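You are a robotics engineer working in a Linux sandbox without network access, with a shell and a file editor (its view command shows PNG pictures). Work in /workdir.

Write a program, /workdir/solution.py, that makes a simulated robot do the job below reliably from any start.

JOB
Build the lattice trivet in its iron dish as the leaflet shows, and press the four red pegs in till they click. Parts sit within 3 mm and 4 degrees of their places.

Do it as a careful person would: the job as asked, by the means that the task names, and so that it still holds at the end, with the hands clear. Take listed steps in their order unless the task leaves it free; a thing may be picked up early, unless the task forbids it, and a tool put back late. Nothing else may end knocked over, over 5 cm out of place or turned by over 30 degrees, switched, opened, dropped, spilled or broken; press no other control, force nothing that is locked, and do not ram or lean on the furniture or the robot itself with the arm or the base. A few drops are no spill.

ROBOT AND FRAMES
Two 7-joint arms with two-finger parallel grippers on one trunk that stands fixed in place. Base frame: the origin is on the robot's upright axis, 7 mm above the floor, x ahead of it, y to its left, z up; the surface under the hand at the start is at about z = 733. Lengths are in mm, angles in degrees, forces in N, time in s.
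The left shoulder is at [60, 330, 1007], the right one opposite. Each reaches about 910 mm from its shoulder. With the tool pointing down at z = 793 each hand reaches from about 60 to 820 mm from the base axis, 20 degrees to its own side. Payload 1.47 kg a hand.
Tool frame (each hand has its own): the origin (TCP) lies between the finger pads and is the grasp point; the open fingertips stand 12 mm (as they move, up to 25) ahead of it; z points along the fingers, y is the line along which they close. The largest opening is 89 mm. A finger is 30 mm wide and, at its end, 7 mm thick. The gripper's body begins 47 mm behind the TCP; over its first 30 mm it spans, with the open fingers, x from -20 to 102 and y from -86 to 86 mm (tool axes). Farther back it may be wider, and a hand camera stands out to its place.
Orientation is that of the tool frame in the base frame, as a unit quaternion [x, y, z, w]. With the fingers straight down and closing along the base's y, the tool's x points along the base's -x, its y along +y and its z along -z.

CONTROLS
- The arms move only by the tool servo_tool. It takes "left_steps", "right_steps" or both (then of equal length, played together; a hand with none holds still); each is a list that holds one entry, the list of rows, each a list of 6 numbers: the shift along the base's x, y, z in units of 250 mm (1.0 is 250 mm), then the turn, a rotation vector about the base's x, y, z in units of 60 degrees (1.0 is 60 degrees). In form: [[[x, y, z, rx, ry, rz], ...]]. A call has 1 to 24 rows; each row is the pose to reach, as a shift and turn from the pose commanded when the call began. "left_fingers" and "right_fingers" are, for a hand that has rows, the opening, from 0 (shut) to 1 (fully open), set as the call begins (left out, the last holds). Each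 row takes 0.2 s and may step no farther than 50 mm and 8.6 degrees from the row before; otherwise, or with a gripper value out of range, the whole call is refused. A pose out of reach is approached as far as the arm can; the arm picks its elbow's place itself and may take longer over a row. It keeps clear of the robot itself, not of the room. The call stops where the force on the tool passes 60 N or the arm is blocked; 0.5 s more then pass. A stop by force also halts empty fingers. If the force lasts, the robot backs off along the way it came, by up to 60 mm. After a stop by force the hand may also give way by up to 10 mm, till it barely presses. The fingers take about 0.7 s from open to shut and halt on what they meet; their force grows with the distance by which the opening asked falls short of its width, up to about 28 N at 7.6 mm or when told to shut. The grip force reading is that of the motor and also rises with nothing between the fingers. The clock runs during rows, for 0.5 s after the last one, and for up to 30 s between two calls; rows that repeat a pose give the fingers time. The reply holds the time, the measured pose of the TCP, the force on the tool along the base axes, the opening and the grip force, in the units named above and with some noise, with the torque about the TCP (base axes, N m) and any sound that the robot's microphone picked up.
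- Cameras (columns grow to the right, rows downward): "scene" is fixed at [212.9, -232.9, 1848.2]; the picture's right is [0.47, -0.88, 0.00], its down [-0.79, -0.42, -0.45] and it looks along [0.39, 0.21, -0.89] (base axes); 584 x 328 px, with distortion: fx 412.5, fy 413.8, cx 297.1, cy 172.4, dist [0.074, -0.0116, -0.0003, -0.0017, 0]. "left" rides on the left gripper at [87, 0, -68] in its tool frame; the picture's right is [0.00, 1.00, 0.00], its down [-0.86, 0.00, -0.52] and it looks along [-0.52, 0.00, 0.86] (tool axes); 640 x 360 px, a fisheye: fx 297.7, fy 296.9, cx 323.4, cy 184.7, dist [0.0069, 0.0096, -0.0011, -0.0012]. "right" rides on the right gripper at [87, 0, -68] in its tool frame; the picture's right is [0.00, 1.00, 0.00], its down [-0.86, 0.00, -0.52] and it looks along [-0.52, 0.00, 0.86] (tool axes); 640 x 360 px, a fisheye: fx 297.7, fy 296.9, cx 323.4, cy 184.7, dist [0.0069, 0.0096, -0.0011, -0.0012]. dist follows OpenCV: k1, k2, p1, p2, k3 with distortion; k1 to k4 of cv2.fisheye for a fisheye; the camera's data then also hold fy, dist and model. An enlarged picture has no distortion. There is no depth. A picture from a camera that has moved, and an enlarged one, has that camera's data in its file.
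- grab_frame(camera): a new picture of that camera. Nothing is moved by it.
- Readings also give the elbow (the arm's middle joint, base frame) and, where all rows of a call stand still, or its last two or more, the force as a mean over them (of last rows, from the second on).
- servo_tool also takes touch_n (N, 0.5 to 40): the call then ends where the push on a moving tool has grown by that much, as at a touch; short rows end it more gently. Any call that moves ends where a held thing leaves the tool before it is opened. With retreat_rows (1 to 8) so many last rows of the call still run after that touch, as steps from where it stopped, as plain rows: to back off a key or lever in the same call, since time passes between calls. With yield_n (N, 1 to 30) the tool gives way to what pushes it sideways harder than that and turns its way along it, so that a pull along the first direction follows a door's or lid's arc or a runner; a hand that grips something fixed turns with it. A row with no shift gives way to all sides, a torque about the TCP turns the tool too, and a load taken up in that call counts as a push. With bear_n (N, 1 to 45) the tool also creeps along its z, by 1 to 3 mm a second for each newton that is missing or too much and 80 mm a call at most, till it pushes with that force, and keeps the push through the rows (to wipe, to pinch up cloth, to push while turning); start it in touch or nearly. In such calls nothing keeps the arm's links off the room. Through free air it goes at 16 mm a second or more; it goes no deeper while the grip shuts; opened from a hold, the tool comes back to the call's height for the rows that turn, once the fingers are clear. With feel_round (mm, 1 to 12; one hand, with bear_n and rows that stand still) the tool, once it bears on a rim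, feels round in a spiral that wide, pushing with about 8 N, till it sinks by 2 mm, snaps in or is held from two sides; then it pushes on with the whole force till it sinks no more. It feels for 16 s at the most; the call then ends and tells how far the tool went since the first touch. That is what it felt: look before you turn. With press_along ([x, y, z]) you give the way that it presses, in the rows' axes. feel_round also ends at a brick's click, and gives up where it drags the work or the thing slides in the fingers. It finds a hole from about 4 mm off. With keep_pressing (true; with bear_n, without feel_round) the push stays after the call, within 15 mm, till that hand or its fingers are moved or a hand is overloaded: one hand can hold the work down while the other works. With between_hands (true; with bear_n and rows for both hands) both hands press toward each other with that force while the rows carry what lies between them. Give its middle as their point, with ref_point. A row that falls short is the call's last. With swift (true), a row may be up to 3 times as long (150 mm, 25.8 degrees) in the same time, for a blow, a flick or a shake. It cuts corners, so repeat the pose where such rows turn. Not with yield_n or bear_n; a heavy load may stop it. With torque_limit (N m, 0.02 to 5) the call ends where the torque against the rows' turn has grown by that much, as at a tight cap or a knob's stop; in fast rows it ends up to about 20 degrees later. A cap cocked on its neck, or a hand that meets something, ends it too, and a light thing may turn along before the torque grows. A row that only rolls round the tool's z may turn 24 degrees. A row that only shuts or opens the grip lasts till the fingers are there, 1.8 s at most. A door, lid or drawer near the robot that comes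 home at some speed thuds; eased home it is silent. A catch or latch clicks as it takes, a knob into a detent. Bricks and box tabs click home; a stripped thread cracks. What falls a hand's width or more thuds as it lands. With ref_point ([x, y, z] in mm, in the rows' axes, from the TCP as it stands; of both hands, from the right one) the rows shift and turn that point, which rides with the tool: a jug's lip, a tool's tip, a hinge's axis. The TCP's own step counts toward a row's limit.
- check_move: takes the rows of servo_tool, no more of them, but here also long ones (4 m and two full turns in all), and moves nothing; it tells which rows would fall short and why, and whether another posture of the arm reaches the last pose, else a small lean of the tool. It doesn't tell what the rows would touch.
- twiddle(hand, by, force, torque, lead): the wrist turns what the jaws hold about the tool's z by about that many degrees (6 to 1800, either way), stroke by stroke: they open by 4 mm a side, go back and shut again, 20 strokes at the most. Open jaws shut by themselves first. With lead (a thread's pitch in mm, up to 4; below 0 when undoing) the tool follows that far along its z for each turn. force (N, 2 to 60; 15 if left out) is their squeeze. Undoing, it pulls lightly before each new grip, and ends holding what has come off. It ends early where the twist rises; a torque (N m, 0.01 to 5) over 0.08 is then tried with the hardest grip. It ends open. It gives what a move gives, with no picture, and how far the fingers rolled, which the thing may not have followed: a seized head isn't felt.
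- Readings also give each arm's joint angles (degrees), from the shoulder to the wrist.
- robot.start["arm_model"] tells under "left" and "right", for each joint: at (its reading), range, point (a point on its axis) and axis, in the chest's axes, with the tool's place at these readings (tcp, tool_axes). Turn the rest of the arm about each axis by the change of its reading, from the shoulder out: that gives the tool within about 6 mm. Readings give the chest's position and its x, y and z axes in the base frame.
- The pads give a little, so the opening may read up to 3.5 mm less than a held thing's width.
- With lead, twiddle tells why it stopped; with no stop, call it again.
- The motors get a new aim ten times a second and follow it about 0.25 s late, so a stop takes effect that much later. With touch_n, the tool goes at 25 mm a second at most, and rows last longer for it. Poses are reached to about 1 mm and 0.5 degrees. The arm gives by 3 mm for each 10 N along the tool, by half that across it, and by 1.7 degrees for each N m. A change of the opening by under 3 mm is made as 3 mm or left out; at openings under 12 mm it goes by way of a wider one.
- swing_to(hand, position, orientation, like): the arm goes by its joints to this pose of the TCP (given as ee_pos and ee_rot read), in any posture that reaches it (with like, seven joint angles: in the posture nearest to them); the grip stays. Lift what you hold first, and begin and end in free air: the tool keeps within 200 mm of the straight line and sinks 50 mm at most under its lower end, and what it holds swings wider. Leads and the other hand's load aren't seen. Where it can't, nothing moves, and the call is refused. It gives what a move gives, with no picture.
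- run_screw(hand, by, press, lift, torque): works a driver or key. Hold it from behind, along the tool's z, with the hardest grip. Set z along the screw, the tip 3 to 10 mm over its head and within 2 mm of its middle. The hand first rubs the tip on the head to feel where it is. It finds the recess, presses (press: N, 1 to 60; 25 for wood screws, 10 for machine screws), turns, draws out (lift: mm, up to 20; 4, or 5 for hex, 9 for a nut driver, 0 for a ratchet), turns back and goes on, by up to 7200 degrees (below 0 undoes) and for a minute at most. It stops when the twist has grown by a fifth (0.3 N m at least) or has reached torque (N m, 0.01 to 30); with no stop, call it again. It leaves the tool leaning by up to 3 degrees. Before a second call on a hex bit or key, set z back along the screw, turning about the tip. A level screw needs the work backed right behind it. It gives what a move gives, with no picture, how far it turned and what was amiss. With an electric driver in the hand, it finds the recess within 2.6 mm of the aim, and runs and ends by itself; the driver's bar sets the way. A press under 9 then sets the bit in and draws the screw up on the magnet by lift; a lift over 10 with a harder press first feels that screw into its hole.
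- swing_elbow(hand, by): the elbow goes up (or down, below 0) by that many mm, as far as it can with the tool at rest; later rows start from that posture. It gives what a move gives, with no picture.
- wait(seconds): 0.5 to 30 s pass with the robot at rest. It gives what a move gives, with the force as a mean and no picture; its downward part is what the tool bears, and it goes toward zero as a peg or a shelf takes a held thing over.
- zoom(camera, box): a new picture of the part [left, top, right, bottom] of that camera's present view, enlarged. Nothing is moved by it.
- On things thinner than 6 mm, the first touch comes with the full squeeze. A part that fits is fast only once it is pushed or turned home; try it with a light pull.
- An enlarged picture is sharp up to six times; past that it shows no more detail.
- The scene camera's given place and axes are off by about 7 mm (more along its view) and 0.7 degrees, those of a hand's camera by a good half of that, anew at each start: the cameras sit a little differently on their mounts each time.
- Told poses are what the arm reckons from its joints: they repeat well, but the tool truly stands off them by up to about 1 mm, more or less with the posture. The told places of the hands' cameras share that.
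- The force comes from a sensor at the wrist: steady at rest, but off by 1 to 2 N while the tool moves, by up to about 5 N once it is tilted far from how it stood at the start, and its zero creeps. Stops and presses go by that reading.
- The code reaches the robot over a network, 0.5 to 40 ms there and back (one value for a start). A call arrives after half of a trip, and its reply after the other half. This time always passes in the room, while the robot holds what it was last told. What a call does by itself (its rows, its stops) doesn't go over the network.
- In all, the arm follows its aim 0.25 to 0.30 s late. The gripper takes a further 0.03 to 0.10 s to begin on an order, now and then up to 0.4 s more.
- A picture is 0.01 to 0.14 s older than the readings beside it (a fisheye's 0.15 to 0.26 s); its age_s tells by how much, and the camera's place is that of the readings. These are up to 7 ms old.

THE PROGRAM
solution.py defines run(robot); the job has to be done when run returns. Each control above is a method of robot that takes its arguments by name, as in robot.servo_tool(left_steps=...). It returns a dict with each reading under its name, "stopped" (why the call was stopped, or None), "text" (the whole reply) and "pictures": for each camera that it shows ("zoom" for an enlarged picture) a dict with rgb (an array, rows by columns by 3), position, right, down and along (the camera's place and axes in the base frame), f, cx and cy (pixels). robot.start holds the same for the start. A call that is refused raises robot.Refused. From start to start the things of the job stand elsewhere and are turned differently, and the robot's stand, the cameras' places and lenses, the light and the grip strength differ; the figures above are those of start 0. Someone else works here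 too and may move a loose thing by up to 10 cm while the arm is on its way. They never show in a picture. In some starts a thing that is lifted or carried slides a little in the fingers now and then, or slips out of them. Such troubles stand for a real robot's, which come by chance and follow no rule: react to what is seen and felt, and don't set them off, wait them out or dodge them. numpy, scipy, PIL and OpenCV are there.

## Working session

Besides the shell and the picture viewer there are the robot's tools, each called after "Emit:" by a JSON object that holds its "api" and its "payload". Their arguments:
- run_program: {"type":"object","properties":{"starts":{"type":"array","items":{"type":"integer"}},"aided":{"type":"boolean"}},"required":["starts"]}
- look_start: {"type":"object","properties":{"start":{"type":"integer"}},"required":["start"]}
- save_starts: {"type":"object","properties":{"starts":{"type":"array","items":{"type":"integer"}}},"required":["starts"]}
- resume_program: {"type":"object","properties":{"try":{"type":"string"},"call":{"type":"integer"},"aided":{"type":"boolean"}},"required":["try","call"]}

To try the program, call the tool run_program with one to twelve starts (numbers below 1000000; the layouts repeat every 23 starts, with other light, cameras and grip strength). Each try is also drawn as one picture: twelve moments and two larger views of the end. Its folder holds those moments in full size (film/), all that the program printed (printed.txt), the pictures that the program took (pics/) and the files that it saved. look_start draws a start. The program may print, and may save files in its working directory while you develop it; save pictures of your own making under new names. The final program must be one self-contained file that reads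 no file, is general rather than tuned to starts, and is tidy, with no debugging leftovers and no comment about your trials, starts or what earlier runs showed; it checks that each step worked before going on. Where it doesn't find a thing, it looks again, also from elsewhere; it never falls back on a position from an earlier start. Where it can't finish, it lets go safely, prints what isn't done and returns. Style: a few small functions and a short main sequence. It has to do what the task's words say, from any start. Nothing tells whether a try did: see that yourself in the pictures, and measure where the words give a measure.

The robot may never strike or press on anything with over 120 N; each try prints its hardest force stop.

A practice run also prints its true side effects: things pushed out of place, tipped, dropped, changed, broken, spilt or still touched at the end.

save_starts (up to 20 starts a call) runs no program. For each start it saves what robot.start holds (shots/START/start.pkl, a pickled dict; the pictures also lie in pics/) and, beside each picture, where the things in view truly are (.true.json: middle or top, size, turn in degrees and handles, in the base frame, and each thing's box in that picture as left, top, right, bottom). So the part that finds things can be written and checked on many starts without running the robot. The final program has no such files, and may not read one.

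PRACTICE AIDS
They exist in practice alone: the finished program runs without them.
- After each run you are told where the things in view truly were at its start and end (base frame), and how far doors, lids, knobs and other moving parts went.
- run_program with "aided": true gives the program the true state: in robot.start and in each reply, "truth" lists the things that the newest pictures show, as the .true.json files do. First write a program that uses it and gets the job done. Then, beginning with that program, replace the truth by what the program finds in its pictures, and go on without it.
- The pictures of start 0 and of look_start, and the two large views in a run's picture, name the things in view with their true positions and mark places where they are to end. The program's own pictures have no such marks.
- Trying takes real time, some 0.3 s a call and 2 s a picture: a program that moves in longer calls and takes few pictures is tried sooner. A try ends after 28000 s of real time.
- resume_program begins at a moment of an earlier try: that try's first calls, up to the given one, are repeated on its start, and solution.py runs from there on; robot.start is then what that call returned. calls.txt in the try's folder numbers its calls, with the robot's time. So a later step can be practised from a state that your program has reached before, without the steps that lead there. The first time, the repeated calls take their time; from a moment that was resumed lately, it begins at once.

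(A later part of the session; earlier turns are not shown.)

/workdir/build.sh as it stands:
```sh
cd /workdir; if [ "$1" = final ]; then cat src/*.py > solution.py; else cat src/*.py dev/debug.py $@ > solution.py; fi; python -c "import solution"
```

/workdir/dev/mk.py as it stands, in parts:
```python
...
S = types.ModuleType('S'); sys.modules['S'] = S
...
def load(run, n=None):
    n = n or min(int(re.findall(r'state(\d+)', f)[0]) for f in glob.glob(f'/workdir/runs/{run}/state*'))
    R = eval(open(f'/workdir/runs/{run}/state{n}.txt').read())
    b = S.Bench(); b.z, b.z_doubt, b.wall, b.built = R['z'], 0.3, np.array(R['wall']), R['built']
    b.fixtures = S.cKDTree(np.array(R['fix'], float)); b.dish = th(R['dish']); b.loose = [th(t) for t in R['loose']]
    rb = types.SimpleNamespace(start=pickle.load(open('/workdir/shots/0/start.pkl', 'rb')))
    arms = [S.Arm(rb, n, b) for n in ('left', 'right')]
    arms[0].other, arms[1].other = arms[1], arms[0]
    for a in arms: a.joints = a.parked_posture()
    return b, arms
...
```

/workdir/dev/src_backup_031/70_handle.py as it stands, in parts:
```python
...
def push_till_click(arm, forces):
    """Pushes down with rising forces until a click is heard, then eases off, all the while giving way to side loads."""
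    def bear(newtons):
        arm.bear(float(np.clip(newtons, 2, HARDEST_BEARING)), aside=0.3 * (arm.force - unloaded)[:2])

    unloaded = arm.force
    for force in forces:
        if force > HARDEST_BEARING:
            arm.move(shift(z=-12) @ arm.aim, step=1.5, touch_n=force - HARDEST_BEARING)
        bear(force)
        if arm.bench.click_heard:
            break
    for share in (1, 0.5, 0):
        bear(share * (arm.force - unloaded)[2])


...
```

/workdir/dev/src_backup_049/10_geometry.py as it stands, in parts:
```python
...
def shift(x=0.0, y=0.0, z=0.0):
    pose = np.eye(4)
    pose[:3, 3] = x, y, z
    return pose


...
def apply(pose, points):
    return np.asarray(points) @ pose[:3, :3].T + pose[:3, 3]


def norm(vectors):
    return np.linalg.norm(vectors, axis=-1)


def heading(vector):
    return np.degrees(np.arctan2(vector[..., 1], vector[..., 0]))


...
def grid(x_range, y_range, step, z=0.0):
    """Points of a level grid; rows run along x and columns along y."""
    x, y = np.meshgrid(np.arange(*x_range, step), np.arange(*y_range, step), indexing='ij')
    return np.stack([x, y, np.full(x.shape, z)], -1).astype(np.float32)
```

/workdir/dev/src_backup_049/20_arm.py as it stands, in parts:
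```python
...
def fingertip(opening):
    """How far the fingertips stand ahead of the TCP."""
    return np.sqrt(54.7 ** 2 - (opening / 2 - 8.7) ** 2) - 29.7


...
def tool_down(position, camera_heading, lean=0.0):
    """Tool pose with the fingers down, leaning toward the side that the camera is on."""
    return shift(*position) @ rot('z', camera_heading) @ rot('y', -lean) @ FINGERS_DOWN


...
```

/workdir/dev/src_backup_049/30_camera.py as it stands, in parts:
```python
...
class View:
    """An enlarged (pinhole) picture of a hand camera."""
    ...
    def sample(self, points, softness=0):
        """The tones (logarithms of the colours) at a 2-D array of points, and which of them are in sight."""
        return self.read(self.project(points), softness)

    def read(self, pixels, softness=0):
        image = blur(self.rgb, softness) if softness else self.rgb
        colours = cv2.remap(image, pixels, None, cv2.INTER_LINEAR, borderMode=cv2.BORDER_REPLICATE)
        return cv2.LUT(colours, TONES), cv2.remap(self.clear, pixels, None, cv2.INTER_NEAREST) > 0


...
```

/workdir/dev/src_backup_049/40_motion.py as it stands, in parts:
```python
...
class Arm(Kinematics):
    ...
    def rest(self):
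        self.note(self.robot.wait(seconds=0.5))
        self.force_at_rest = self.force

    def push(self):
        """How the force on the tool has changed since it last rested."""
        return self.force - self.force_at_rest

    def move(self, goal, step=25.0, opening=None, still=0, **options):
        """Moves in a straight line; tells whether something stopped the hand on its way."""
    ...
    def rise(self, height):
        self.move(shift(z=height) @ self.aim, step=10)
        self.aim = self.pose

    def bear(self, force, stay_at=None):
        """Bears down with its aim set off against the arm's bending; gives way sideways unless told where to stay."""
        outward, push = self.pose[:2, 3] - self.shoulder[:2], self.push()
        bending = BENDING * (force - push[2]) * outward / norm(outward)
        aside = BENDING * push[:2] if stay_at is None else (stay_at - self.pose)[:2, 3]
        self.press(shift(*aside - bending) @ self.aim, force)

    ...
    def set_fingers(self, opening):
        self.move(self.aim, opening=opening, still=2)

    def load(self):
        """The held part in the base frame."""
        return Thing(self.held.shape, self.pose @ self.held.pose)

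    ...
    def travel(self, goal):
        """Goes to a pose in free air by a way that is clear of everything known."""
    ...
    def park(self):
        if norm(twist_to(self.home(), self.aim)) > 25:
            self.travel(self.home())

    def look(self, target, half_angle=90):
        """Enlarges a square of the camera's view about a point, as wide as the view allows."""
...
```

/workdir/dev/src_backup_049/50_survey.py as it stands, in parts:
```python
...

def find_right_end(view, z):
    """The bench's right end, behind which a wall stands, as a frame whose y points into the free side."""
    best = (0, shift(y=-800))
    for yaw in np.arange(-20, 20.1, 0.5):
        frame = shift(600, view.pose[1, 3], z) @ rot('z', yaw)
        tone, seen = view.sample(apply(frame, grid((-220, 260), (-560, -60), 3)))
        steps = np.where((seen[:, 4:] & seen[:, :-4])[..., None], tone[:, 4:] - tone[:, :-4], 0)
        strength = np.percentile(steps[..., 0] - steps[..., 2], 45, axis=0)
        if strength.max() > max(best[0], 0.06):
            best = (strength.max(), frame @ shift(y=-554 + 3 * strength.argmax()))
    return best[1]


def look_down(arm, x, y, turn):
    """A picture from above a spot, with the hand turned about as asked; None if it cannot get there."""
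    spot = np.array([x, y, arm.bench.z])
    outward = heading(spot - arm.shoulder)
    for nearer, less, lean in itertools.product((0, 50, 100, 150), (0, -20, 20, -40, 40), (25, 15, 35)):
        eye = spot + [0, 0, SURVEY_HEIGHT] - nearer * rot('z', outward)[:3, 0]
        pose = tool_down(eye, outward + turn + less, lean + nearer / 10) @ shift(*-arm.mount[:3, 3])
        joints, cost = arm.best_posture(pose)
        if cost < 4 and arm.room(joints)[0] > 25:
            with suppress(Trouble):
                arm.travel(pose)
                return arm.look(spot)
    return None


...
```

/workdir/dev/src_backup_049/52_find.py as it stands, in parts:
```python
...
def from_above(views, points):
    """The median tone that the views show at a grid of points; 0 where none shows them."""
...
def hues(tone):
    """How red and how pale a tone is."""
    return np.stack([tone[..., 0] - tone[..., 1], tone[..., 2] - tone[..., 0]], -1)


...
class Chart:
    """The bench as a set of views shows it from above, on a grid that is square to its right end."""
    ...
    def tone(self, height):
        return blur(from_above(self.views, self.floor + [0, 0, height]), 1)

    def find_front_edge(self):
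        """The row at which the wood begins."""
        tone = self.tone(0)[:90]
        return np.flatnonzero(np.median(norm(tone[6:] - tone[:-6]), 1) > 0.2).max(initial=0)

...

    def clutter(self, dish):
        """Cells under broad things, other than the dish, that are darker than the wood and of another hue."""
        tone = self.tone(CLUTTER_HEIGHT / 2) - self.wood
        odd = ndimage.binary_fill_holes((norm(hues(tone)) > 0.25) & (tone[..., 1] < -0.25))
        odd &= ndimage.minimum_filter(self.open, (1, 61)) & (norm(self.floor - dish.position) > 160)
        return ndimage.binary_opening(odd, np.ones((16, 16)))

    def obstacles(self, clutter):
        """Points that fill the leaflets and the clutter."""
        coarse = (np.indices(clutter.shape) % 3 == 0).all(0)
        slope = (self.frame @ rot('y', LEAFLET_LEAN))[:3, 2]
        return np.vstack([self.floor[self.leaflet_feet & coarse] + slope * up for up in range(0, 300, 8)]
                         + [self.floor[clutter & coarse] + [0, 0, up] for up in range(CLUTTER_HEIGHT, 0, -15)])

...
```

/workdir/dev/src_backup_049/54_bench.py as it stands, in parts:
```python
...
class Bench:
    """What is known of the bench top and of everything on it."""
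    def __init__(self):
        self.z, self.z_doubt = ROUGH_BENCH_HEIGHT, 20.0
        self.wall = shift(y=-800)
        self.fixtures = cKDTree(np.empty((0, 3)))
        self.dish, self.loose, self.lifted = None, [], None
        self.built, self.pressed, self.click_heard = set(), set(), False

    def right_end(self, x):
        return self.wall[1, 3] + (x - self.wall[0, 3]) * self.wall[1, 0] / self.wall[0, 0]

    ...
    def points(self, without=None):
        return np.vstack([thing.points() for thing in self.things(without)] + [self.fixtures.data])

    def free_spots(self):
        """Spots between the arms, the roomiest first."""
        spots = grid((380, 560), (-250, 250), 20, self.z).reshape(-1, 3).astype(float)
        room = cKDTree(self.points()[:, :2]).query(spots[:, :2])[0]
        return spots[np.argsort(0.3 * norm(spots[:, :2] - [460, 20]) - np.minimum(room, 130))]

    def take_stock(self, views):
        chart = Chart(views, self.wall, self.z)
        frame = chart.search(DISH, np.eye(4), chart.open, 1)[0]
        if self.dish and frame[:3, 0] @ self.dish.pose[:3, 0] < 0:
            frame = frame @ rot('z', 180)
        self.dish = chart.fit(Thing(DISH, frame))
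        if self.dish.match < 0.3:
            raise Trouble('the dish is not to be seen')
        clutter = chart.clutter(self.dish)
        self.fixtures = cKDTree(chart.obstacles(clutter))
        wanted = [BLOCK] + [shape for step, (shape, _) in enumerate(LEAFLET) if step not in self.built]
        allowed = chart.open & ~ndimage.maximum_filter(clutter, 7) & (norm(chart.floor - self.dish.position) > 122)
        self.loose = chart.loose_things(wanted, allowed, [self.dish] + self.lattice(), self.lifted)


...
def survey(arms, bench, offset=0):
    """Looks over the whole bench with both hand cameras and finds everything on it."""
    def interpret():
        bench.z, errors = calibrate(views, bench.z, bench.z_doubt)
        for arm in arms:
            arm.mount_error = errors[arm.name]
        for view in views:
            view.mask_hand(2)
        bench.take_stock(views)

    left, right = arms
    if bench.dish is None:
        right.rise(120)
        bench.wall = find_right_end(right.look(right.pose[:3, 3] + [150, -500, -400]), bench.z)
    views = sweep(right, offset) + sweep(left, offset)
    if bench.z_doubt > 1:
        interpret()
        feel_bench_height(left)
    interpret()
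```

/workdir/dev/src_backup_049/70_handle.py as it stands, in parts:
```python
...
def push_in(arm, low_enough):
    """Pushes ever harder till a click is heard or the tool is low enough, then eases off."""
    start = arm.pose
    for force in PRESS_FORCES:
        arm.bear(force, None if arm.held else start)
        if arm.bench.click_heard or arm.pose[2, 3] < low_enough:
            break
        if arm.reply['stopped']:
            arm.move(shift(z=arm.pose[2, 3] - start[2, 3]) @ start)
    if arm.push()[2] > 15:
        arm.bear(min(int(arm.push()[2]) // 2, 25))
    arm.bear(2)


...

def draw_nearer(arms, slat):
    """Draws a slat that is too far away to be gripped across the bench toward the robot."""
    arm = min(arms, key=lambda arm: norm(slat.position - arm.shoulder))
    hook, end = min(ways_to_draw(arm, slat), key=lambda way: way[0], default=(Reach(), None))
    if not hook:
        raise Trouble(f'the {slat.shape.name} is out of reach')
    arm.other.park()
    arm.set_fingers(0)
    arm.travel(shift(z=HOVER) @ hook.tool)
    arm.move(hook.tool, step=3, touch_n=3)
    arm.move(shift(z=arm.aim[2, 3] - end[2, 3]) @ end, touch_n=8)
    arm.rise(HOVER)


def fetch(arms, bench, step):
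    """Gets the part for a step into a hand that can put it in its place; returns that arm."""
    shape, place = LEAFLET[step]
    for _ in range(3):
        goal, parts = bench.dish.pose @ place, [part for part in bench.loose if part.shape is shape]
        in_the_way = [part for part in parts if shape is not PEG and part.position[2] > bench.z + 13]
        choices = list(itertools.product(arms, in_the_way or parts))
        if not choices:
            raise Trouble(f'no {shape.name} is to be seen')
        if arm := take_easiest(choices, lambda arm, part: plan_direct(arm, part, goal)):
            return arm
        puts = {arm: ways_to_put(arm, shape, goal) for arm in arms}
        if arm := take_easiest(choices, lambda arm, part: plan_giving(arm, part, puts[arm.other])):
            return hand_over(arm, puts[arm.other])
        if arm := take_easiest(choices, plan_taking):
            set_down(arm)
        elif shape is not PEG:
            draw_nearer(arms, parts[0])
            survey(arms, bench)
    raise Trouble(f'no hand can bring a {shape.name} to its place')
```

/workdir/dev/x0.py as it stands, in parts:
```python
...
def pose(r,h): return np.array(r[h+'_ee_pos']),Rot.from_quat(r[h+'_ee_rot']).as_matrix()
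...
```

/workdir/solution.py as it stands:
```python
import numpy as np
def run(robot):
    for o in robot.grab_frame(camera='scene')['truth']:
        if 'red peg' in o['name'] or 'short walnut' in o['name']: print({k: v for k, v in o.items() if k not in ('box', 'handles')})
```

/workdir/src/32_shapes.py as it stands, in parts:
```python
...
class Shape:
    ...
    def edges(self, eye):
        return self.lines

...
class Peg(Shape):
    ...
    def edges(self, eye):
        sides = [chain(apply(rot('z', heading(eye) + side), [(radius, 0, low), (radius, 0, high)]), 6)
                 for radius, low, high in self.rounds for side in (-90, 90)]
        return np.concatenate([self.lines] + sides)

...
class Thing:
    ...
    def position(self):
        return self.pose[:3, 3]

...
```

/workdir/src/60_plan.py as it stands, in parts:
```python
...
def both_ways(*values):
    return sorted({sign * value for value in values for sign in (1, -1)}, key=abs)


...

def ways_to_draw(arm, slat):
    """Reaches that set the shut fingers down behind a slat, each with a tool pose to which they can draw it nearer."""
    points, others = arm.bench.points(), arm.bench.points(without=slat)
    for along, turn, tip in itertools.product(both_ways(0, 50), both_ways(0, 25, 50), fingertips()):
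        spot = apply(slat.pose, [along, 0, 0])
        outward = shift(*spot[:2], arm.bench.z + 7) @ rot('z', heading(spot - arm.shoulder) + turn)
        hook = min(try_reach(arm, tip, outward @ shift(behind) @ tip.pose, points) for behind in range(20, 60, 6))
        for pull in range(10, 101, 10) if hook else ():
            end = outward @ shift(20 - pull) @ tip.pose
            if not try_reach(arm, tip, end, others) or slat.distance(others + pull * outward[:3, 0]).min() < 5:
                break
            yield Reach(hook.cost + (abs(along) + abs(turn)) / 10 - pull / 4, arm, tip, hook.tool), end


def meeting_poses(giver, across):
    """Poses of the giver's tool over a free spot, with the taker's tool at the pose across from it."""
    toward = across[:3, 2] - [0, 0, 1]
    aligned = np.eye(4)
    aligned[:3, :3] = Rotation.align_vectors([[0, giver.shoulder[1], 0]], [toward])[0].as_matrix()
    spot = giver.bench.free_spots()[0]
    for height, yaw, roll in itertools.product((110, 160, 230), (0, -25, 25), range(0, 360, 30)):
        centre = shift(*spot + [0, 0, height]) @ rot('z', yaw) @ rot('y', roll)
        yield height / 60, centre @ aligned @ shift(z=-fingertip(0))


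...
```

Emit:
{"api": "resume_program", "payload": {"try": "049_start15", "call": 532, "aided": true}}

```text
start 15: the program ran to its end; ended at 962 s after 1 calls; force stops 0; side effects: none; picture: runs/051_start15/film.png
truly, at the start (base frame, mm): short maple slat middle [411.0, 277.0, 758.0], turned 83.0 degrees; long maple slat middle [620.0, 244.0, 758.0], turned -86.0 degrees; short maple slat middle [529.0, 230.0, 758.0], turned -87.0 degrees; short walnut slat middle [817.0, -312.0, 758.0], turned -78.0 degrees; long walnut slat middle [591.0, -387.0, 758.0], turned -84.0 degrees; long walnut slat middle [361.0, -189.0, 758.0], turned -71.0 degrees; short walnut slat middle [693.0, -321.0, 758.0], turned 48.0 degrees; red peg middle [780.0, 265.0, 763.0], turned -21.0 degrees; red peg middle [663.0, 370.0, 763.0], turned -178.0 degrees; red peg middle [467.0, 72.0, 763.0], turned 92.0 degrees; red peg middle [451.0, -83.0, 763.0], turned -43.0 degrees; trivet dish middle [657.0, -61.0, 757.0], turned -87.0 degrees; setting wheel middle [516.0, 452.0, 753.0], turned -87.0 degrees; peg block middle [701.0, 232.0, 759.0], turned -87.0 degrees; mill crank middle [581.0, 473.0, 764.0], turned -87.0 degrees; thumb nut middle [511.0, 509.0, 754.0], turned -87.0 degrees
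truly, at the end (base frame, mm): short maple slat middle [606.0, -65.0, 765.0], turned 93.0 degrees; long maple slat middle [657.0, -62.0, 765.0], turned -87.0 degrees; short maple slat middle [709.0, -59.0, 765.0], turned -87.0 degrees; short walnut slat middle [654.0, 10.0, 765.0], turned 3.0 degrees; long walnut slat middle [656.0, -38.0, 765.0], turned -177.0 degrees; long walnut slat middle [659.0, -86.0, 765.0], turned -177.0 degrees; short walnut slat middle [661.0, -134.0, 765.0], turned 3.0 degrees; red peg middle [705.0, 13.0, 772.0], turned -68.0 degrees; red peg middle [713.0, -131.0, 772.0], turned -149.0 degrees; red peg middle [601.0, 7.0, 772.0], turned 2.0 degrees; red peg middle [609.0, -137.0, 774.0], turned 92.0 degrees; thumb nut middle [511.0, 509.0, 754.0], turned -87.0 degrees; thumb nut middle [508.0, 565.0, 754.0], turned -87.0 degrees; setting wheel middle [516.0, 452.0, 753.0], turned -87.0 degrees; thumb nut middle [505.0, 621.0, 754.0], turned -87.0 degrees; burr spindle middle [575.0, 583.0, 813.0], turned -87.0 degrees
{'name': 'short walnut slat', 'centre': [654.0, 10.0, 765.0], 'size': [154.0, 16.0, 20.0], 'yaw': 3.0, 'tilt': 0, 'foot_top_z': [755.0, 775.0]}
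{'name': 'short walnut slat', 'centre': [661.0, -134.0, 765.0], 'size': [154.0, 16.0, 20.0], 'yaw': 3.0, 'tilt': 0, 'foot_top_z': [755.0, 775.0]}
{'name': 'red peg', 'centre': [705.0, 13.0, 772.0], 'size': [18.0, 18.0, 30.0], 'yaw': -68.0, 'tilt': 0, 'foot_top_z': [757.0, 787.0]}
{'name': 'red peg', 'centre': [713.0, -131.0, 772.0], 'size': [18.0, 18.0, 30.0], 'yaw': -149.0, 'tilt': 0, 'foot_top_z': [757.0, 787.0]}
{'name': 'red peg', 'centre': [601.0, 7.0, 772.0], 'size': [18.0, 18.0, 30.0], 'yaw': 2.0, 'tilt': 0, 'foot_top_z': [757.0, 787.0]}
{'name': 'red peg', 'centre': [609.0, -137.0, 774.0], 'size': [18.0, 18.0, 30.0], 'yaw': 92.0, 'tilt': 0, 'foot_top_z': [759.0, 788.0]}
```

```bash
cd /workdir; cat src/*.py > solution.py; cat >> solution.py <<'E'
def run(robot):
    bench = Bench(); bench.z = 748
    left, arm = Arm(robot_start(robot), 'left', bench), Arm(robot, 'right', bench)
    left.other, arm.other = arm, left
    home = tool_down((609, -137, 788 + fingertip(0)), 20)
    arm.travel(shift(z=40) @ home); arm.rest()
    arm.move(shift(z=-5) @ home, step=3, touch_n=3); start = arm.pose; print('touch', arm.pose[2, 3])
    for f in (5, 13, 22, 28, 33, 38, 20, 3):
        arm.bear(f, start); print(f, arm.pose[2, 3], arm.force[2], bench.click_heard, end=' | ')
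    arm.rise(50); arm.park()
    print([o['foot_top_z'] for o in robot.grab_frame(camera='scene')['truth'] if 'red peg' in o['name']])
def robot_start(robot):
    import pickle
    s = pickle.load(open('/workdir/shots/0/start.pkl', 'rb'))
    robot.start['pictures'] = s['pictures']; robot.start['arm_model'] = s['arm_model']
    return robot
E
```

```text
(no output)
```

Emit:
{"api": "resume_program", "payload": {"try": "049_start15", "call": 532, "aided": true}}

```text
start 15: the program ran to its end; ended at 992 s after 14 calls; force stops 0; side effects: none; picture: runs/052_start15/film.png
truly, at the start (base frame, mm): short maple slat middle [411.0, 277.0, 758.0], turned 83.0 degrees; long maple slat middle [620.0, 244.0, 758.0], turned -86.0 degrees; short maple slat middle [529.0, 230.0, 758.0], turned -87.0 degrees; short walnut slat middle [817.0, -312.0, 758.0], turned -78.0 degrees; long walnut slat middle [591.0, -387.0, 758.0], turned -84.0 degrees; long walnut slat middle [361.0, -189.0, 758.0], turned -71.0 degrees; short walnut slat middle [693.0, -321.0, 758.0], turned 48.0 degrees; red peg middle [780.0, 265.0, 763.0], turned -21.0 degrees; red peg middle [663.0, 370.0, 763.0], turned -178.0 degrees; red peg middle [467.0, 72.0, 763.0], turned 92.0 degrees; red peg middle [451.0, -83.0, 763.0], turned -43.0 degrees; trivet dish middle [657.0, -61.0, 757.0], turned -87.0 degrees; setting wheel middle [516.0, 452.0, 753.0], turned -87.0 degrees; peg block middle [701.0, 232.0, 759.0], turned -87.0 degrees; mill crank middle [581.0, 473.0, 764.0], turned -87.0 degrees; thumb nut middle [511.0, 509.0, 754.0], turned -87.0 degrees
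truly, at the end (base frame, mm): short maple slat middle [606.0, -65.0, 765.0], turned 93.0 degrees; long maple slat middle [658.0, -62.0, 765.0], turned -87.0 degrees; short maple slat middle [710.0, -59.0, 765.0], turned -87.0 degrees; short walnut slat middle [654.0, 10.0, 765.0], turned 3.0 degrees; long walnut slat middle [656.0, -38.0, 765.0], turned -177.0 degrees; long walnut slat middle [659.0, -86.0, 765.0], turned -177.0 degrees; short walnut slat middle [662.0, -134.0, 765.0], turned 3.0 degrees; red peg middle [705.0, 13.0, 772.0], turned -67.0 degrees; red peg middle [714.0, -131.0, 772.0], turned -149.0 degrees; red peg middle [602.0, 7.0, 772.0], turned 2.0 degrees; red peg middle [610.0, -136.0, 772.0], turned 92.0 degrees; thumb nut middle [511.0, 509.0, 754.0], turned -87.0 degrees; thumb nut middle [508.0, 565.0, 754.0], turned -87.0 degrees; setting wheel middle [516.0, 452.0, 753.0], turned -87.0 degrees; thumb nut middle [505.0, 621.0, 754.0], turned -87.0 degrees; burr spindle middle [575.0, 583.0, 813.0], turned -87.0 degrees
touch 812.6
5 812.6 4.5 False | 13 811.1 13.8 False | 22 811.0 23.2 False | 28 810.9 29.1 False | 33 810.9 33.0 False | 38 810.9 39.2 False | 20 811.0 19.4 False | 3 811.3 2.8 False | [[757.0, 787.0], [757.0, 787.0], [757.0, 787.0], [757.0, 787.0]]
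```

```bash
cd /workdir; python - <<'E'
def sub(f, a, b):
    s = open(f).read(); assert s.count(a) == 1, (f, a, s.count(a)); open(f, 'w').write(s.replace(a, b))
f = 'src/70_handle.py'
sub(f, '''    """Pushes ever harder till a click is heard or the tool is low enough, then eases off."""''',
 '''    """Pushes ever harder till a click is heard or the tool is low enough; seats what has clicked, and eases off."""''')
sub(f, '''    if arm.push()[2] > 15:
''', '''    if arm.bench.click_heard:
        arm.bear(20)
    elif arm.push()[2] > 15:
''')
s = open(f).read(); a, b = s.index('def draw_nearer'), s.index('def fetch')
open(f, 'w').write(s[:a] + s[a:b].replace('slat', 'part') + s[b:])
sub(f, "        elif shape is not PEG:\n            draw_nearer", "        else:\n            draw_nearer")
f = 'src/60_plan.py'
s = open(f).read(); a, b = s.index('def ways_to_draw'), s.index('def meeting_poses')
open(f, 'w').write(s[:a] + s[a:b].replace('slat', 'part') + s[b:])
sub(f, """    for along, turn, tip in itertools.product(both_ways(0, 50), both""", """    offsets = [0] if part.shape is PEG else both_ways(0, 50)
    for along, turn, tip in itertools.product(offsets, both""")
sub('src/90_main.py', "            arm.rest()\n", "            arm.rise(2)\n")
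f = 'src/52_find.py'
sub(f, "self.tone(0)[:90]", "self.tone(0)[:130]")
sub(f, '''    def clutter(self, dish):''', '''    def inner_spots(self):
        """Spots (x, y) that lie well away from the bench's edges."""
        return self.floor[::10, ::10, :2][ndimage.minimum_filter(self.open, 81)[::10, ::10]]

    def clutter(self, dish):''')
f = 'src/54_bench.py'
sub(f, "        self.fixtures = cKDTree(np.empty((0, 3)))\n", "        self.fixtures, self.spots = cKDTree(np.empty((0, 3))), None\n")
sub(f, """        spots = grid((380, 560), (-250, 250), 20, self.z).reshape(-1, 3).astype(float)
        room = cKDTree(self.points()[:, :2]).query(spots[:, :2])[0]
        return spots[np.argsort(0.3 * norm(spots[:, :2] - [460, 20]) - np.minimum(room, 130))]
""", """        spots = self.spots[(abs(self.spots - [475, 0]) < (100, 250)).all(1)]
        room = cKDTree(self.points()[:, :2]).query(spots)[0]
        return np.insert(spots, 2, self.z, 1)[np.argsort(0.3 * norm(spots - [460, 20]) - np.minimum(room, 130))]
""")
sub(f, "        self.fixtures = cKDTree(chart.obstacles(clutter))\n", "        self.fixtures, self.spots = cKDTree(chart.obstacles(clutter)), chart.inner_spots()\n")
E
cd dev; cat > t_edge.py <<'E'
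from mk import *
import cv2
ims = []
for p in ['050_start16/survey2', '050_start14/survey2', '048_start93/survey2', '048_start76/survey2', '048_start94/survey2', '048_start77/survey2', '048_start97/survey2', '050_start15/survey2', '047_start101/survey2', '047_start102/survey2']:
    D, views = survey(f'../runs/{p}.pkl'); c = S.Chart(views, D['wall'], D['z']); sp = c.inner_spots()
    dish = [o for o in D['truth'] if o['name'].endswith('dish')][0]['centre']
    print(p, 'edge', 190 + 2 * c.find_front_edge(), 'dish-edge', round(S.apply(S.inv(c.frame), dish)[0] - 2 * c.find_front_edge()), sp.dtype, (abs(sp - [475, 0]) < (100, 250)).all(1).sum())
    im = (np.exp(c.tone(0)) - 12).clip(0, 255).astype(np.uint8); im[~c.open] //= 2; ims.append(im[::-1, ::-1])
cv2.imwrite('v_edge.png', np.hstack(ims[:2])[..., ::-1])
E
python t_edge.py
```

```text
050_start16/survey2 edge 306 dish-edge 425 float64 217
050_start14/survey2 edge 204 dish-edge 479 float64 250
048_start93/survey2 edge 290 dish-edge 422 float64 225
048_start76/survey2 edge 206 dish-edge 423 float64 249
048_start94/survey2 edge 248 dish-edge 423 float64 249
048_start77/survey2 edge 234 dish-edge 422 float64 250
048_start97/survey2 edge 226 dish-edge 424 float64 250
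050_start15/survey2 edge 230 dish-edge 423 float64 251
047_start101/survey2 edge 204 dish-edge 422 float64 250
047_start102/survey2 edge 244 dish-edge 423 float64 250
```

View /workdir/dev/v_edge.png

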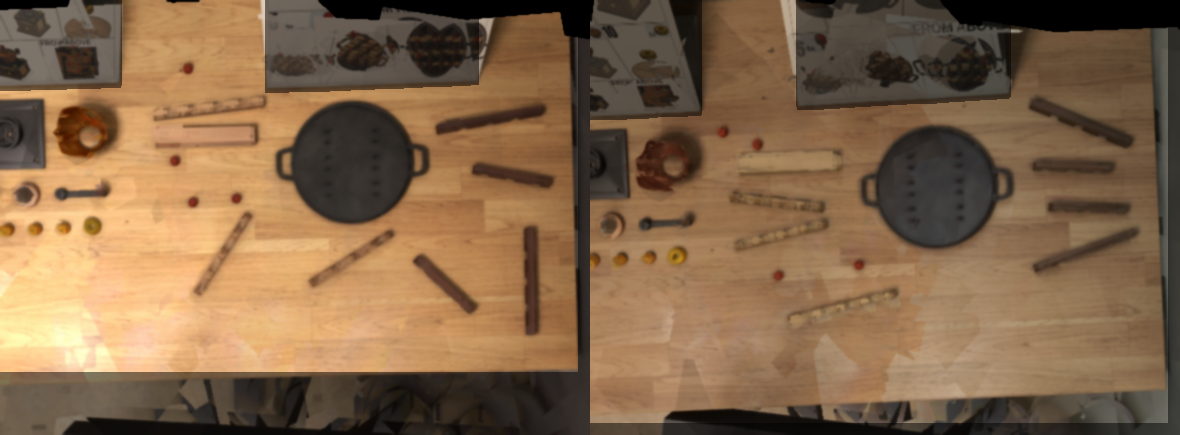

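```bash
cd /workdir/dev; ls ../runs/050_start14/pics | head -8 | tr '\n' ' '; cat > t_wall.py <<'E'
from mk import *
import json, cv2, os, multiprocessing as mp
def variants(view, z):
    best = {}
    for yaw in np.arange(-20, 20.1, 0.5):
        frame = S.shift(600, view.pose[1, 3], z) @ S.rot('z', yaw)
        tone, seen = view.sample(S.apply(frame, S.grid((-220, 260), (-560, -60), 3)))
        steps = np.where((seen[:, 4:] & seen[:, :-4])[..., None], tone[:, 4:] - tone[:, :-4], 0)
        w = steps[..., 0] - steps[..., 2]
        for k, st in dict(p45=np.percentile(w, 45, axis=0), low=np.percentile(w, (10, 20, 30, 45, 60), axis=0).mean(0)).items():
            if st.max() > best.get(k, (0,))[0]:
                f = frame @ S.shift(y=-554 + 3 * st.argmax()); best[k] = (st.max(), yaw, f)
    return best
def job(d):
    p = sorted(glob.glob(d + '/pics/*zoom*.json'))[0]; j = json.load(open(p)); j['rgb'] = cv2.imread(glob.glob(p[:-5] + '.[pj][np]g')[0])[..., ::-1].copy()
    R = eval(open(sorted(glob.glob(d + '/state*'))[0]).read()); dish = np.array(R['dish'][1])
    v = S.View(j, 'right', np.array(R['arms'][1]['mount']), np.eye(4), 88.8)
    return d[-8:] + ' ' + '  '.join(f'{k} {s:.2f} {(y - S.heading(dish[:3, 0]) + 45) % 90 - 45:5.1f} {S.apply(S.inv(f), dish[:3, 3])[1]:.0f}' for k, (s, y, f) in variants(v, 738).items())
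r = mp.Pool(2).map(job, [d for d in sorted(glob.glob('../runs/04[78]_*') + glob.glob('../runs/050_*')) if glob.glob(d + '/state*')])
print(); [print(*r[i:i+2], sep='   |   ') for i in range(0, len(r), 2)]
E
python t_wall.py
```

```text
000_left.json 000_left.png 000_right.json 000_right.png 000_scene.json 000_scene.png 003_zoom.json 003_zoom.png 
start100 p45 0.36  -0.5 438  low 0.15  -0.5 438   |   start101 p45 0.34  -0.6 437  low 0.26  -0.6 437
start102 p45 0.24  -0.4 451  low 0.10  -0.4 451   |   start115 p45 0.25  -0.1 457  low 0.11  -0.1 457
start119 p45 0.41   0.2 462  low 0.20  -1.3 465   |   start138 p45 0.44  -1.8 446  low 0.19  -1.8 446
_start95 p45 0.23  -0.5 447  low 0.14  -0.5 447   |   _start98 p45 0.26   0.2 431  low 0.15  -0.3 431
_start99 p45 0.47   0.6 440  low 0.36   0.6 440   |   start103 p45 0.50   0.0 450  low 0.47   0.0 450
start161 p45 0.37  -0.8 449  low 0.15  -0.8 449   |   _start75 p45 0.16   0.7 439  low 0.09   0.2 439
_start76 p45 0.29  -0.2 441  low 0.21  -0.2 441   |   _start77 p45 0.25  -0.3 441  low 0.14  -1.3 445
_start93 p45 0.50   0.2 453  low 0.46   0.2 453   |   _start94 p45 0.50  -0.2 435  low 0.33  -1.2 438
_start97 p45 0.20   0.4 458  low 0.08   0.4 458   |   _start14 p45 0.20  -2.5 466  low 0.09  -2.5 466
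_start15 p45 0.27  -0.3 452  low 0.16  -0.3 452   |   _start16 p45 0.35  -1.1 456  low 0.15  -0.6 455
start184 p45 0.19  -2.2 442  low 0.08  -2.2 442
```

```bash
cd /workdir/dev; cat > t_wall2.py <<'E'
from mk import *
import time, multiprocessing as mp
def find(views, z):
    best = (0, 0, S.shift(y=-800))
    for yaw in np.arange(-20, 20.1, 0.5):
        frame = S.shift(600, -200, z) @ S.rot('z', yaw)
        tone = S.from_above(views, S.apply(frame, S.grid((-220, 260), (-560, -60), 3)))
        pale, seen = S.hues(tone)[..., 1], tone.any(2)
        strength = np.percentile((pale[:, :-4] - pale[:, 4:]) * seen[:, :-4] * seen[:, 4:], 45, axis=0)
        if strength.max() > max(best[0], 0.06):
            best = (strength.max(), yaw, frame @ S.shift(y=-554 + 3 * strength.argmax()))
    return best
def job(d):
    D, views = survey(d + '/survey2.pkl'); t = time.process_time()
    R = eval(open(sorted(glob.glob(d + '/state*'))[0]).read()); dish = np.array(R['dish'][1])
    s, y, f = find([v for v in views if v.hand == 'right'], D['z'])
    return d[-8:] + f' {s:.2f} {(y - S.heading(dish[:3, 0]) + 45) % 90 - 45:5.1f} {S.apply(S.inv(f), dish[:3, 3])[1]:.0f} {time.process_time()-t:.0f}s'
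r = mp.Pool(2).map(job, [d for d in sorted(glob.glob('../runs/04[78]_*') + glob.glob('../runs/050_*')) if glob.glob(d + '/state*')])
[print(*r[i:i+4], sep='   |   ') for i in range(0, len(r), 4)]
E
python t_wall2.py
```

```text
start100 0.57   0.5 445 2s   |   start101 0.42   0.4 445 2s   |   start102 0.36   0.1 447 2s   |   start115 0.48  -0.1 444 2s
start119 0.61  -0.3 445 2s   |   start138 0.84   0.2 446 2s   |   _start95 0.29  -0.0 448 2s   |   _start98 0.37  -0.3 444 2s
_start99 0.77  -0.4 444 2s   |   start103 0.56   0.0 446 2s   |   start161 0.56   0.2 442 2s   |   _start75 0.21   0.2 447 2s
_start76 0.36   0.3 447 2s   |   _start77 0.39  -0.3 446 2s   |   _start93 0.62   0.2 445 2s   |   _start94 0.63  -0.2 444 2s
_start97 0.33   0.9 445 2s   |   _start14 0.44   0.5 441 2s   |   _start15 0.40   0.2 445 2s   |   _start16 0.56   0.4 446 2s
start184 0.33   0.3 443 2s
```

```bash
cd /workdir; python - <<'E'
def sub(f, a, b):
    s = open(f).read(); assert s.count(a) == 1, (f, a, s.count(a)); open(f, 'w').write(s.replace(a, b))
f = 'src/50_survey.py'
s = open(f).read(); a, b = s.index('def find_right_end'), s.index('def look_down')
open(f, 'w').write(s[:a] + s[b:])
f = 'src/54_bench.py'
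sub(f, '''    def right_end(self, x):''', '''    def find_wall(self, views):
        """Finds the bench's right end, behind which a wall stands, as a frame whose y points into the free side."""
        strongest = 0.06
        for frame in shift(600, -200, self.z) @ rot('z', np.arange(-20, 20.1, 0.5)):
            tone = from_above(views, apply(frame, grid((-220, 260), (-560, -60), 3)))
            pale, seen = hues(tone)[..., 1], tone.any(2)
            steps = np.percentile((pale[:, :-4] - pale[:, 4:]) * seen[:, :-4] * seen[:, 4:], 45, axis=0)
            if steps.max() > strongest:
                strongest, self.wall = steps.max(), frame @ shift(y=-554 + 3 * steps.argmax())

    def right_end(self, x):''')
sub(f, "        bench.wall = find_right_end(right.look(right.pose[:3, 3] + [150, -500, -400]), bench.z)\n", "        bench.find_wall([right.look(right.pose[:3, 3] + [150, -500, -400])])\n")
sub(f, "        bench.take_stock(views)\n", "        bench.find_wall([view for view in views if view.hand == 'right'])\n        bench.take_stock(views)\n")
E
ls dev/*.py | tr '\n' ' '; cat resume.sh; grep -l FORCED dev/*.py; cat dev/resume*.py | head -40
```

```text
dev/ba.py dev/debug.py dev/drop.py dev/drop_pegs.py dev/drop_slats.py dev/ed.py dev/ik0.py dev/ins.py dev/kin.py dev/m1.py dev/main_survey.py dev/mk.py dev/off.py dev/presses.py dev/res.py dev/res_t.py dev/slip.py dev/slip_pegs.py dev/slip_slats.py dev/t_c.py dev/t_cal.py dev/t_ch.py dev/t_d.py dev/t_dr.py dev/t_edge.py dev/t_f.py dev/t_fall.py dev/t_far.py dev/t_far2.py dev/t_fe.py dev/t_h.py dev/t_mar.py dev/t_mem.py dev/t_mem2.py dev/t_o.py dev/t_one.py dev/t_p.py dev/t_peg.py dev/t_peg1.py dev/t_peg2.py dev/t_pv.py dev/t_r.py dev/t_rand.py dev/t_rv.py dev/t_s.py dev/t_skew.py dev/t_st.py dev/t_tip.py dev/t_wall.py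 dev/t_wall2.py dev/t_x.py dev/x0.py dev/x1.py dev/x2.py dev/x3.py dev/x4.py dev/x5.py dev/x6.py dev/x7.py cd /workdir; (echo -n "_R = "; cat runs/$1/state$2.txt; echo; cat dev/res_t.py) > dev/res.py; shift; shift; bash build.sh dev/res.py $@
dev/slip.pycat: 'dev/resume*.py': No such file or directory
```

```bash
cd /workdir; cat dev/res_t.py; echo ------; cat dev/slip.py; echo -----; cat dev/slip_pegs.py dev/slip_slats.py; ls runs/050_start16/state* runs/048_start97/state* | tr '\n' ' '
```

```text
_SH = {x.name: x for x in (LONG_MAPLE, SHORT_MAPLE, LONG_WALNUT, SHORT_WALNUT, PEG, DISH, BLOCK)}
def _th(t): return Thing(_SH[t[0]], np.array(t[1]), t[2])
_B = Bench.__init__; _A = Arm.__init__
def _b(s):
    _B(s); s.z, s.z_doubt, s.wall, s.built = _R['z'], 0.3, np.array(_R['wall']), _R['built']
    s.pressed = _R.get('pressed', set(s.built)); s.fixtures = cKDTree(np.array(_R['fix'], float)); s.dish = _th(_R['dish']); s.loose = [_th(t) for t in _R['loose']]
def _a(s, robot, name, bench):
    d = _R['arms'][name == 'right']; st = robot.start
    st.setdefault('arm_model', {})[name] = dict(point=[np.array(d['sh']) - st['chest position']])
    st['pictures'][name] = dict(d['lens'], rgb=np.zeros((360, 640, 3)), position=[0, 0, 0], right=[1, 0, 0], down=[0, 1, 0], along=[0, 0, 1])
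    _A(s, robot, name, bench); s.mount, s.mount_error = np.array(d['mount']), np.array(d['err'])
Bench.__init__, Arm.__init__ = _b, _a
_sv = survey
def survey(*a, **k):
    if _S.get('skipped'): return _sv(*a, **k)
    _S['skipped'] = 1

------
_put = put_in_place
_rng = None
_dropped = set()
def put_in_place(arm, step):
    global _rng
    _rng = _rng or np.random.default_rng(int(arm.bench.dish.position[0] * 1e4))
    if step in _dropped or _rng.random() > _P[step]:
        _dropped.add(step)
        return _put(arm, step)
    _dropped.add(step)
    bench, (shape, place) = arm.bench, LEAFLET[step]
    reach = reach_to_put(arm, arm.grip, shape, bench.dish.pose @ place, bench.points())
    for _ in range(20):
        g = shift(z=HOVER + 10) @ reach.tool
        tw = twist_to(shift(z=20) @ arm.aim, g)
        k = min(1, _rng.uniform(0, _D) / norm(tw[:2]))
        tw = k * tw + _rng.normal(size=6) * [4, 4, 0, 0, 0, 8]
        g = shift(*g[:3, 3]) @ from_twist(tw) @ shift(*-g[:3, 3]) @ g
        try: arm.travel(g); break
        except Trouble:
            if not arm.held: raise
    _p('FORCED DROP', step)
    arm.set_fingers(arm.grip.width + 5); arm.set_fingers(0)
    return _put(arm, step)
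-----
_P = [0] * 7 + [.8] * 4; _D = 120
_P = [.6] * 7 + [0] * 4; _D = 260
_f2 = fetch
def fetch(arms, bench, step):
    if step == 7: raise SystemError('stop')
    return _f2(arms, bench, step)
runs/048_start97/state100.txt runs/048_start97/state127.txt runs/048_start97/state154.txt runs/048_start97/state180.txt runs/048_start97/state206.txt runs/048_start97/state232.txt runs/048_start97/state258.txt runs/048_start97/state329.txt runs/048_start97/state381.txt runs/048_start97/state435.txt runs/048_start97/state490.txt runs/048_start97/state73.txt runs/050_start16/state110.txt runs/050_start16/state136.txt runs/050_start16/state162.txt runs/050_start16/state189.txt runs/050_start16/state230.txt runs/050_start16/state256.txt runs/050_start16/state282.txt runs/050_start16/state332.txt runs/050_start16/state384.txt runs/050_start16/state433.txt runs/050_start16/state70.txt 
```

```bash
cd /workdir; sed -i "s/^    s.pressed = _R.get/    s.spots = grid((400, 560), (-250, 250), 20).reshape(-1, 3)[:, :2].astype(float)\n&/" dev/res_t.py; sed -i "s/^    rb = types/    b.spots = S.grid((400, 560), (-250, 250), 20).reshape(-1, 3)[:, :2].astype(float)\n&/" dev/mk.py; cat > dev/far_drop.py <<'E'
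_take2 = take; _fd = set(); _rg = np.random.default_rng(3)
def take(arm, part, reach, plan):
    _take2(arm, part, reach, plan); b = arm.bench
    if len(b.built) in _fd: return arm
    _fd.add(len(b.built)); tree = cKDTree(b.points()[:, :2])
    for _ in range(2000):
        h = _rg.uniform(-25, 25); spot = np.r_[arm.shoulder[:2], b.z] + rot('z', h)[:3, 0] * _rg.uniform(760, 835)
        if tree.query(spot[:2])[0] < 45 or not b.right_end(spot[0]) + 120 < spot[1] < b.dish.position[1] + 430: continue
        try: arm.travel(tool_down(spot + [0, 0, 45], h, 50) @ shift(z=-35)); break
        except Trouble:
            if not arm.held: raise
    _p('FORCED DROP', spot)
    arm.set_fingers(arm.grip.width + 8); arm.set_fingers(0)
    return arm
E
bash resume.sh 048_start97 329 dev/far_drop.py
```

```text
(no output)
```

Emit:
{"api": "resume_program", "payload": {"try": "048_start97", "call": 329, "aided": true}}

```text
start 97: the program ran to its end; ended at 1737 s after 679 calls; force stops 0; side effects: none; picture: runs/053_start97/film.png
truly, at the start (base frame, mm): short maple slat middle [359.0, 205.0, 758.0], turned 120.0 degrees; long maple slat middle [637.0, 210.0, 758.0], turned -89.0 degrees; short maple slat middle [568.0, 184.0, 758.0], turned 79.0 degrees; short walnut slat middle [690.0, -424.0, 758.0], turned -113.0 degrees; long walnut slat middle [441.0, -421.0, 758.0], turned 34.0 degrees; long walnut slat middle [645.0, -293.0, 758.0], turned 12.0 degrees; short walnut slat middle [422.0, -195.0, 758.0], turned 71.0 degrees; red peg middle [659.0, 115.0, 763.0], turned 137.0 degrees; red peg middle [455.0, 19.0, 763.0], turned -166.0 degrees; red peg middle [859.0, 173.0, 763.0], turned -152.0 degrees; red peg middle [878.0,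 142.0, 763.0], turned 58.0 degrees; peg block middle [707.0, 211.0, 766.0], turned -89.0 degrees; setting wheel middle [530.0, 438.0, 753.0], turned -89.0 degrees; trivet dish middle [651.0, -80.0, 757.0], turned -89.0 degrees; mill crank middle [596.0, 457.0, 765.0], turned -89.0 degrees; thumb nut middle [527.0, 495.0, 755.0], turned -89.0 degrees
truly, at the end (base frame, mm): short maple slat middle [600.0, -80.0, 765.0], turned 91.0 degrees; long maple slat middle [652.0, -79.0, 765.0], turned -89.0 degrees; short maple slat middle [704.0, -78.0, 765.0], turned 91.0 degrees; short walnut slat middle [650.0, -7.0, 765.0], turned -179.0 degrees; long walnut slat middle [651.0, -55.0, 765.0], turned 1.0 degrees; long walnut slat middle [652.0, -103.0, 765.0], turned 1.0 degrees; short walnut slat middle [653.0, -151.0, 765.0], turned 1.0 degrees; red peg middle [705.0, -151.0, 772.0], turned 24.0 degrees; red peg middle [822.0, -368.0, 757.0], turned -147.0 degrees; red peg middle [598.0, -8.0, 773.0], turned 49.0 degrees; red peg middle [601.0, -152.0, 773.0], turned -147.0 degrees; thumb nut middle [527.0, 495.0, 755.0], turned -89.0 degrees; thumb nut middle [526.0, 551.0, 755.0], turned -89.0 degrees; setting wheel middle [530.0, 438.0, 753.0], turned -89.0 degrees; thumb nut middle [525.0, 607.0, 755.0], turned -89.0 degrees; burr spindle middle [594.0, 568.0, 814.0], turned -89.0 degrees
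Not done: red peg.
```

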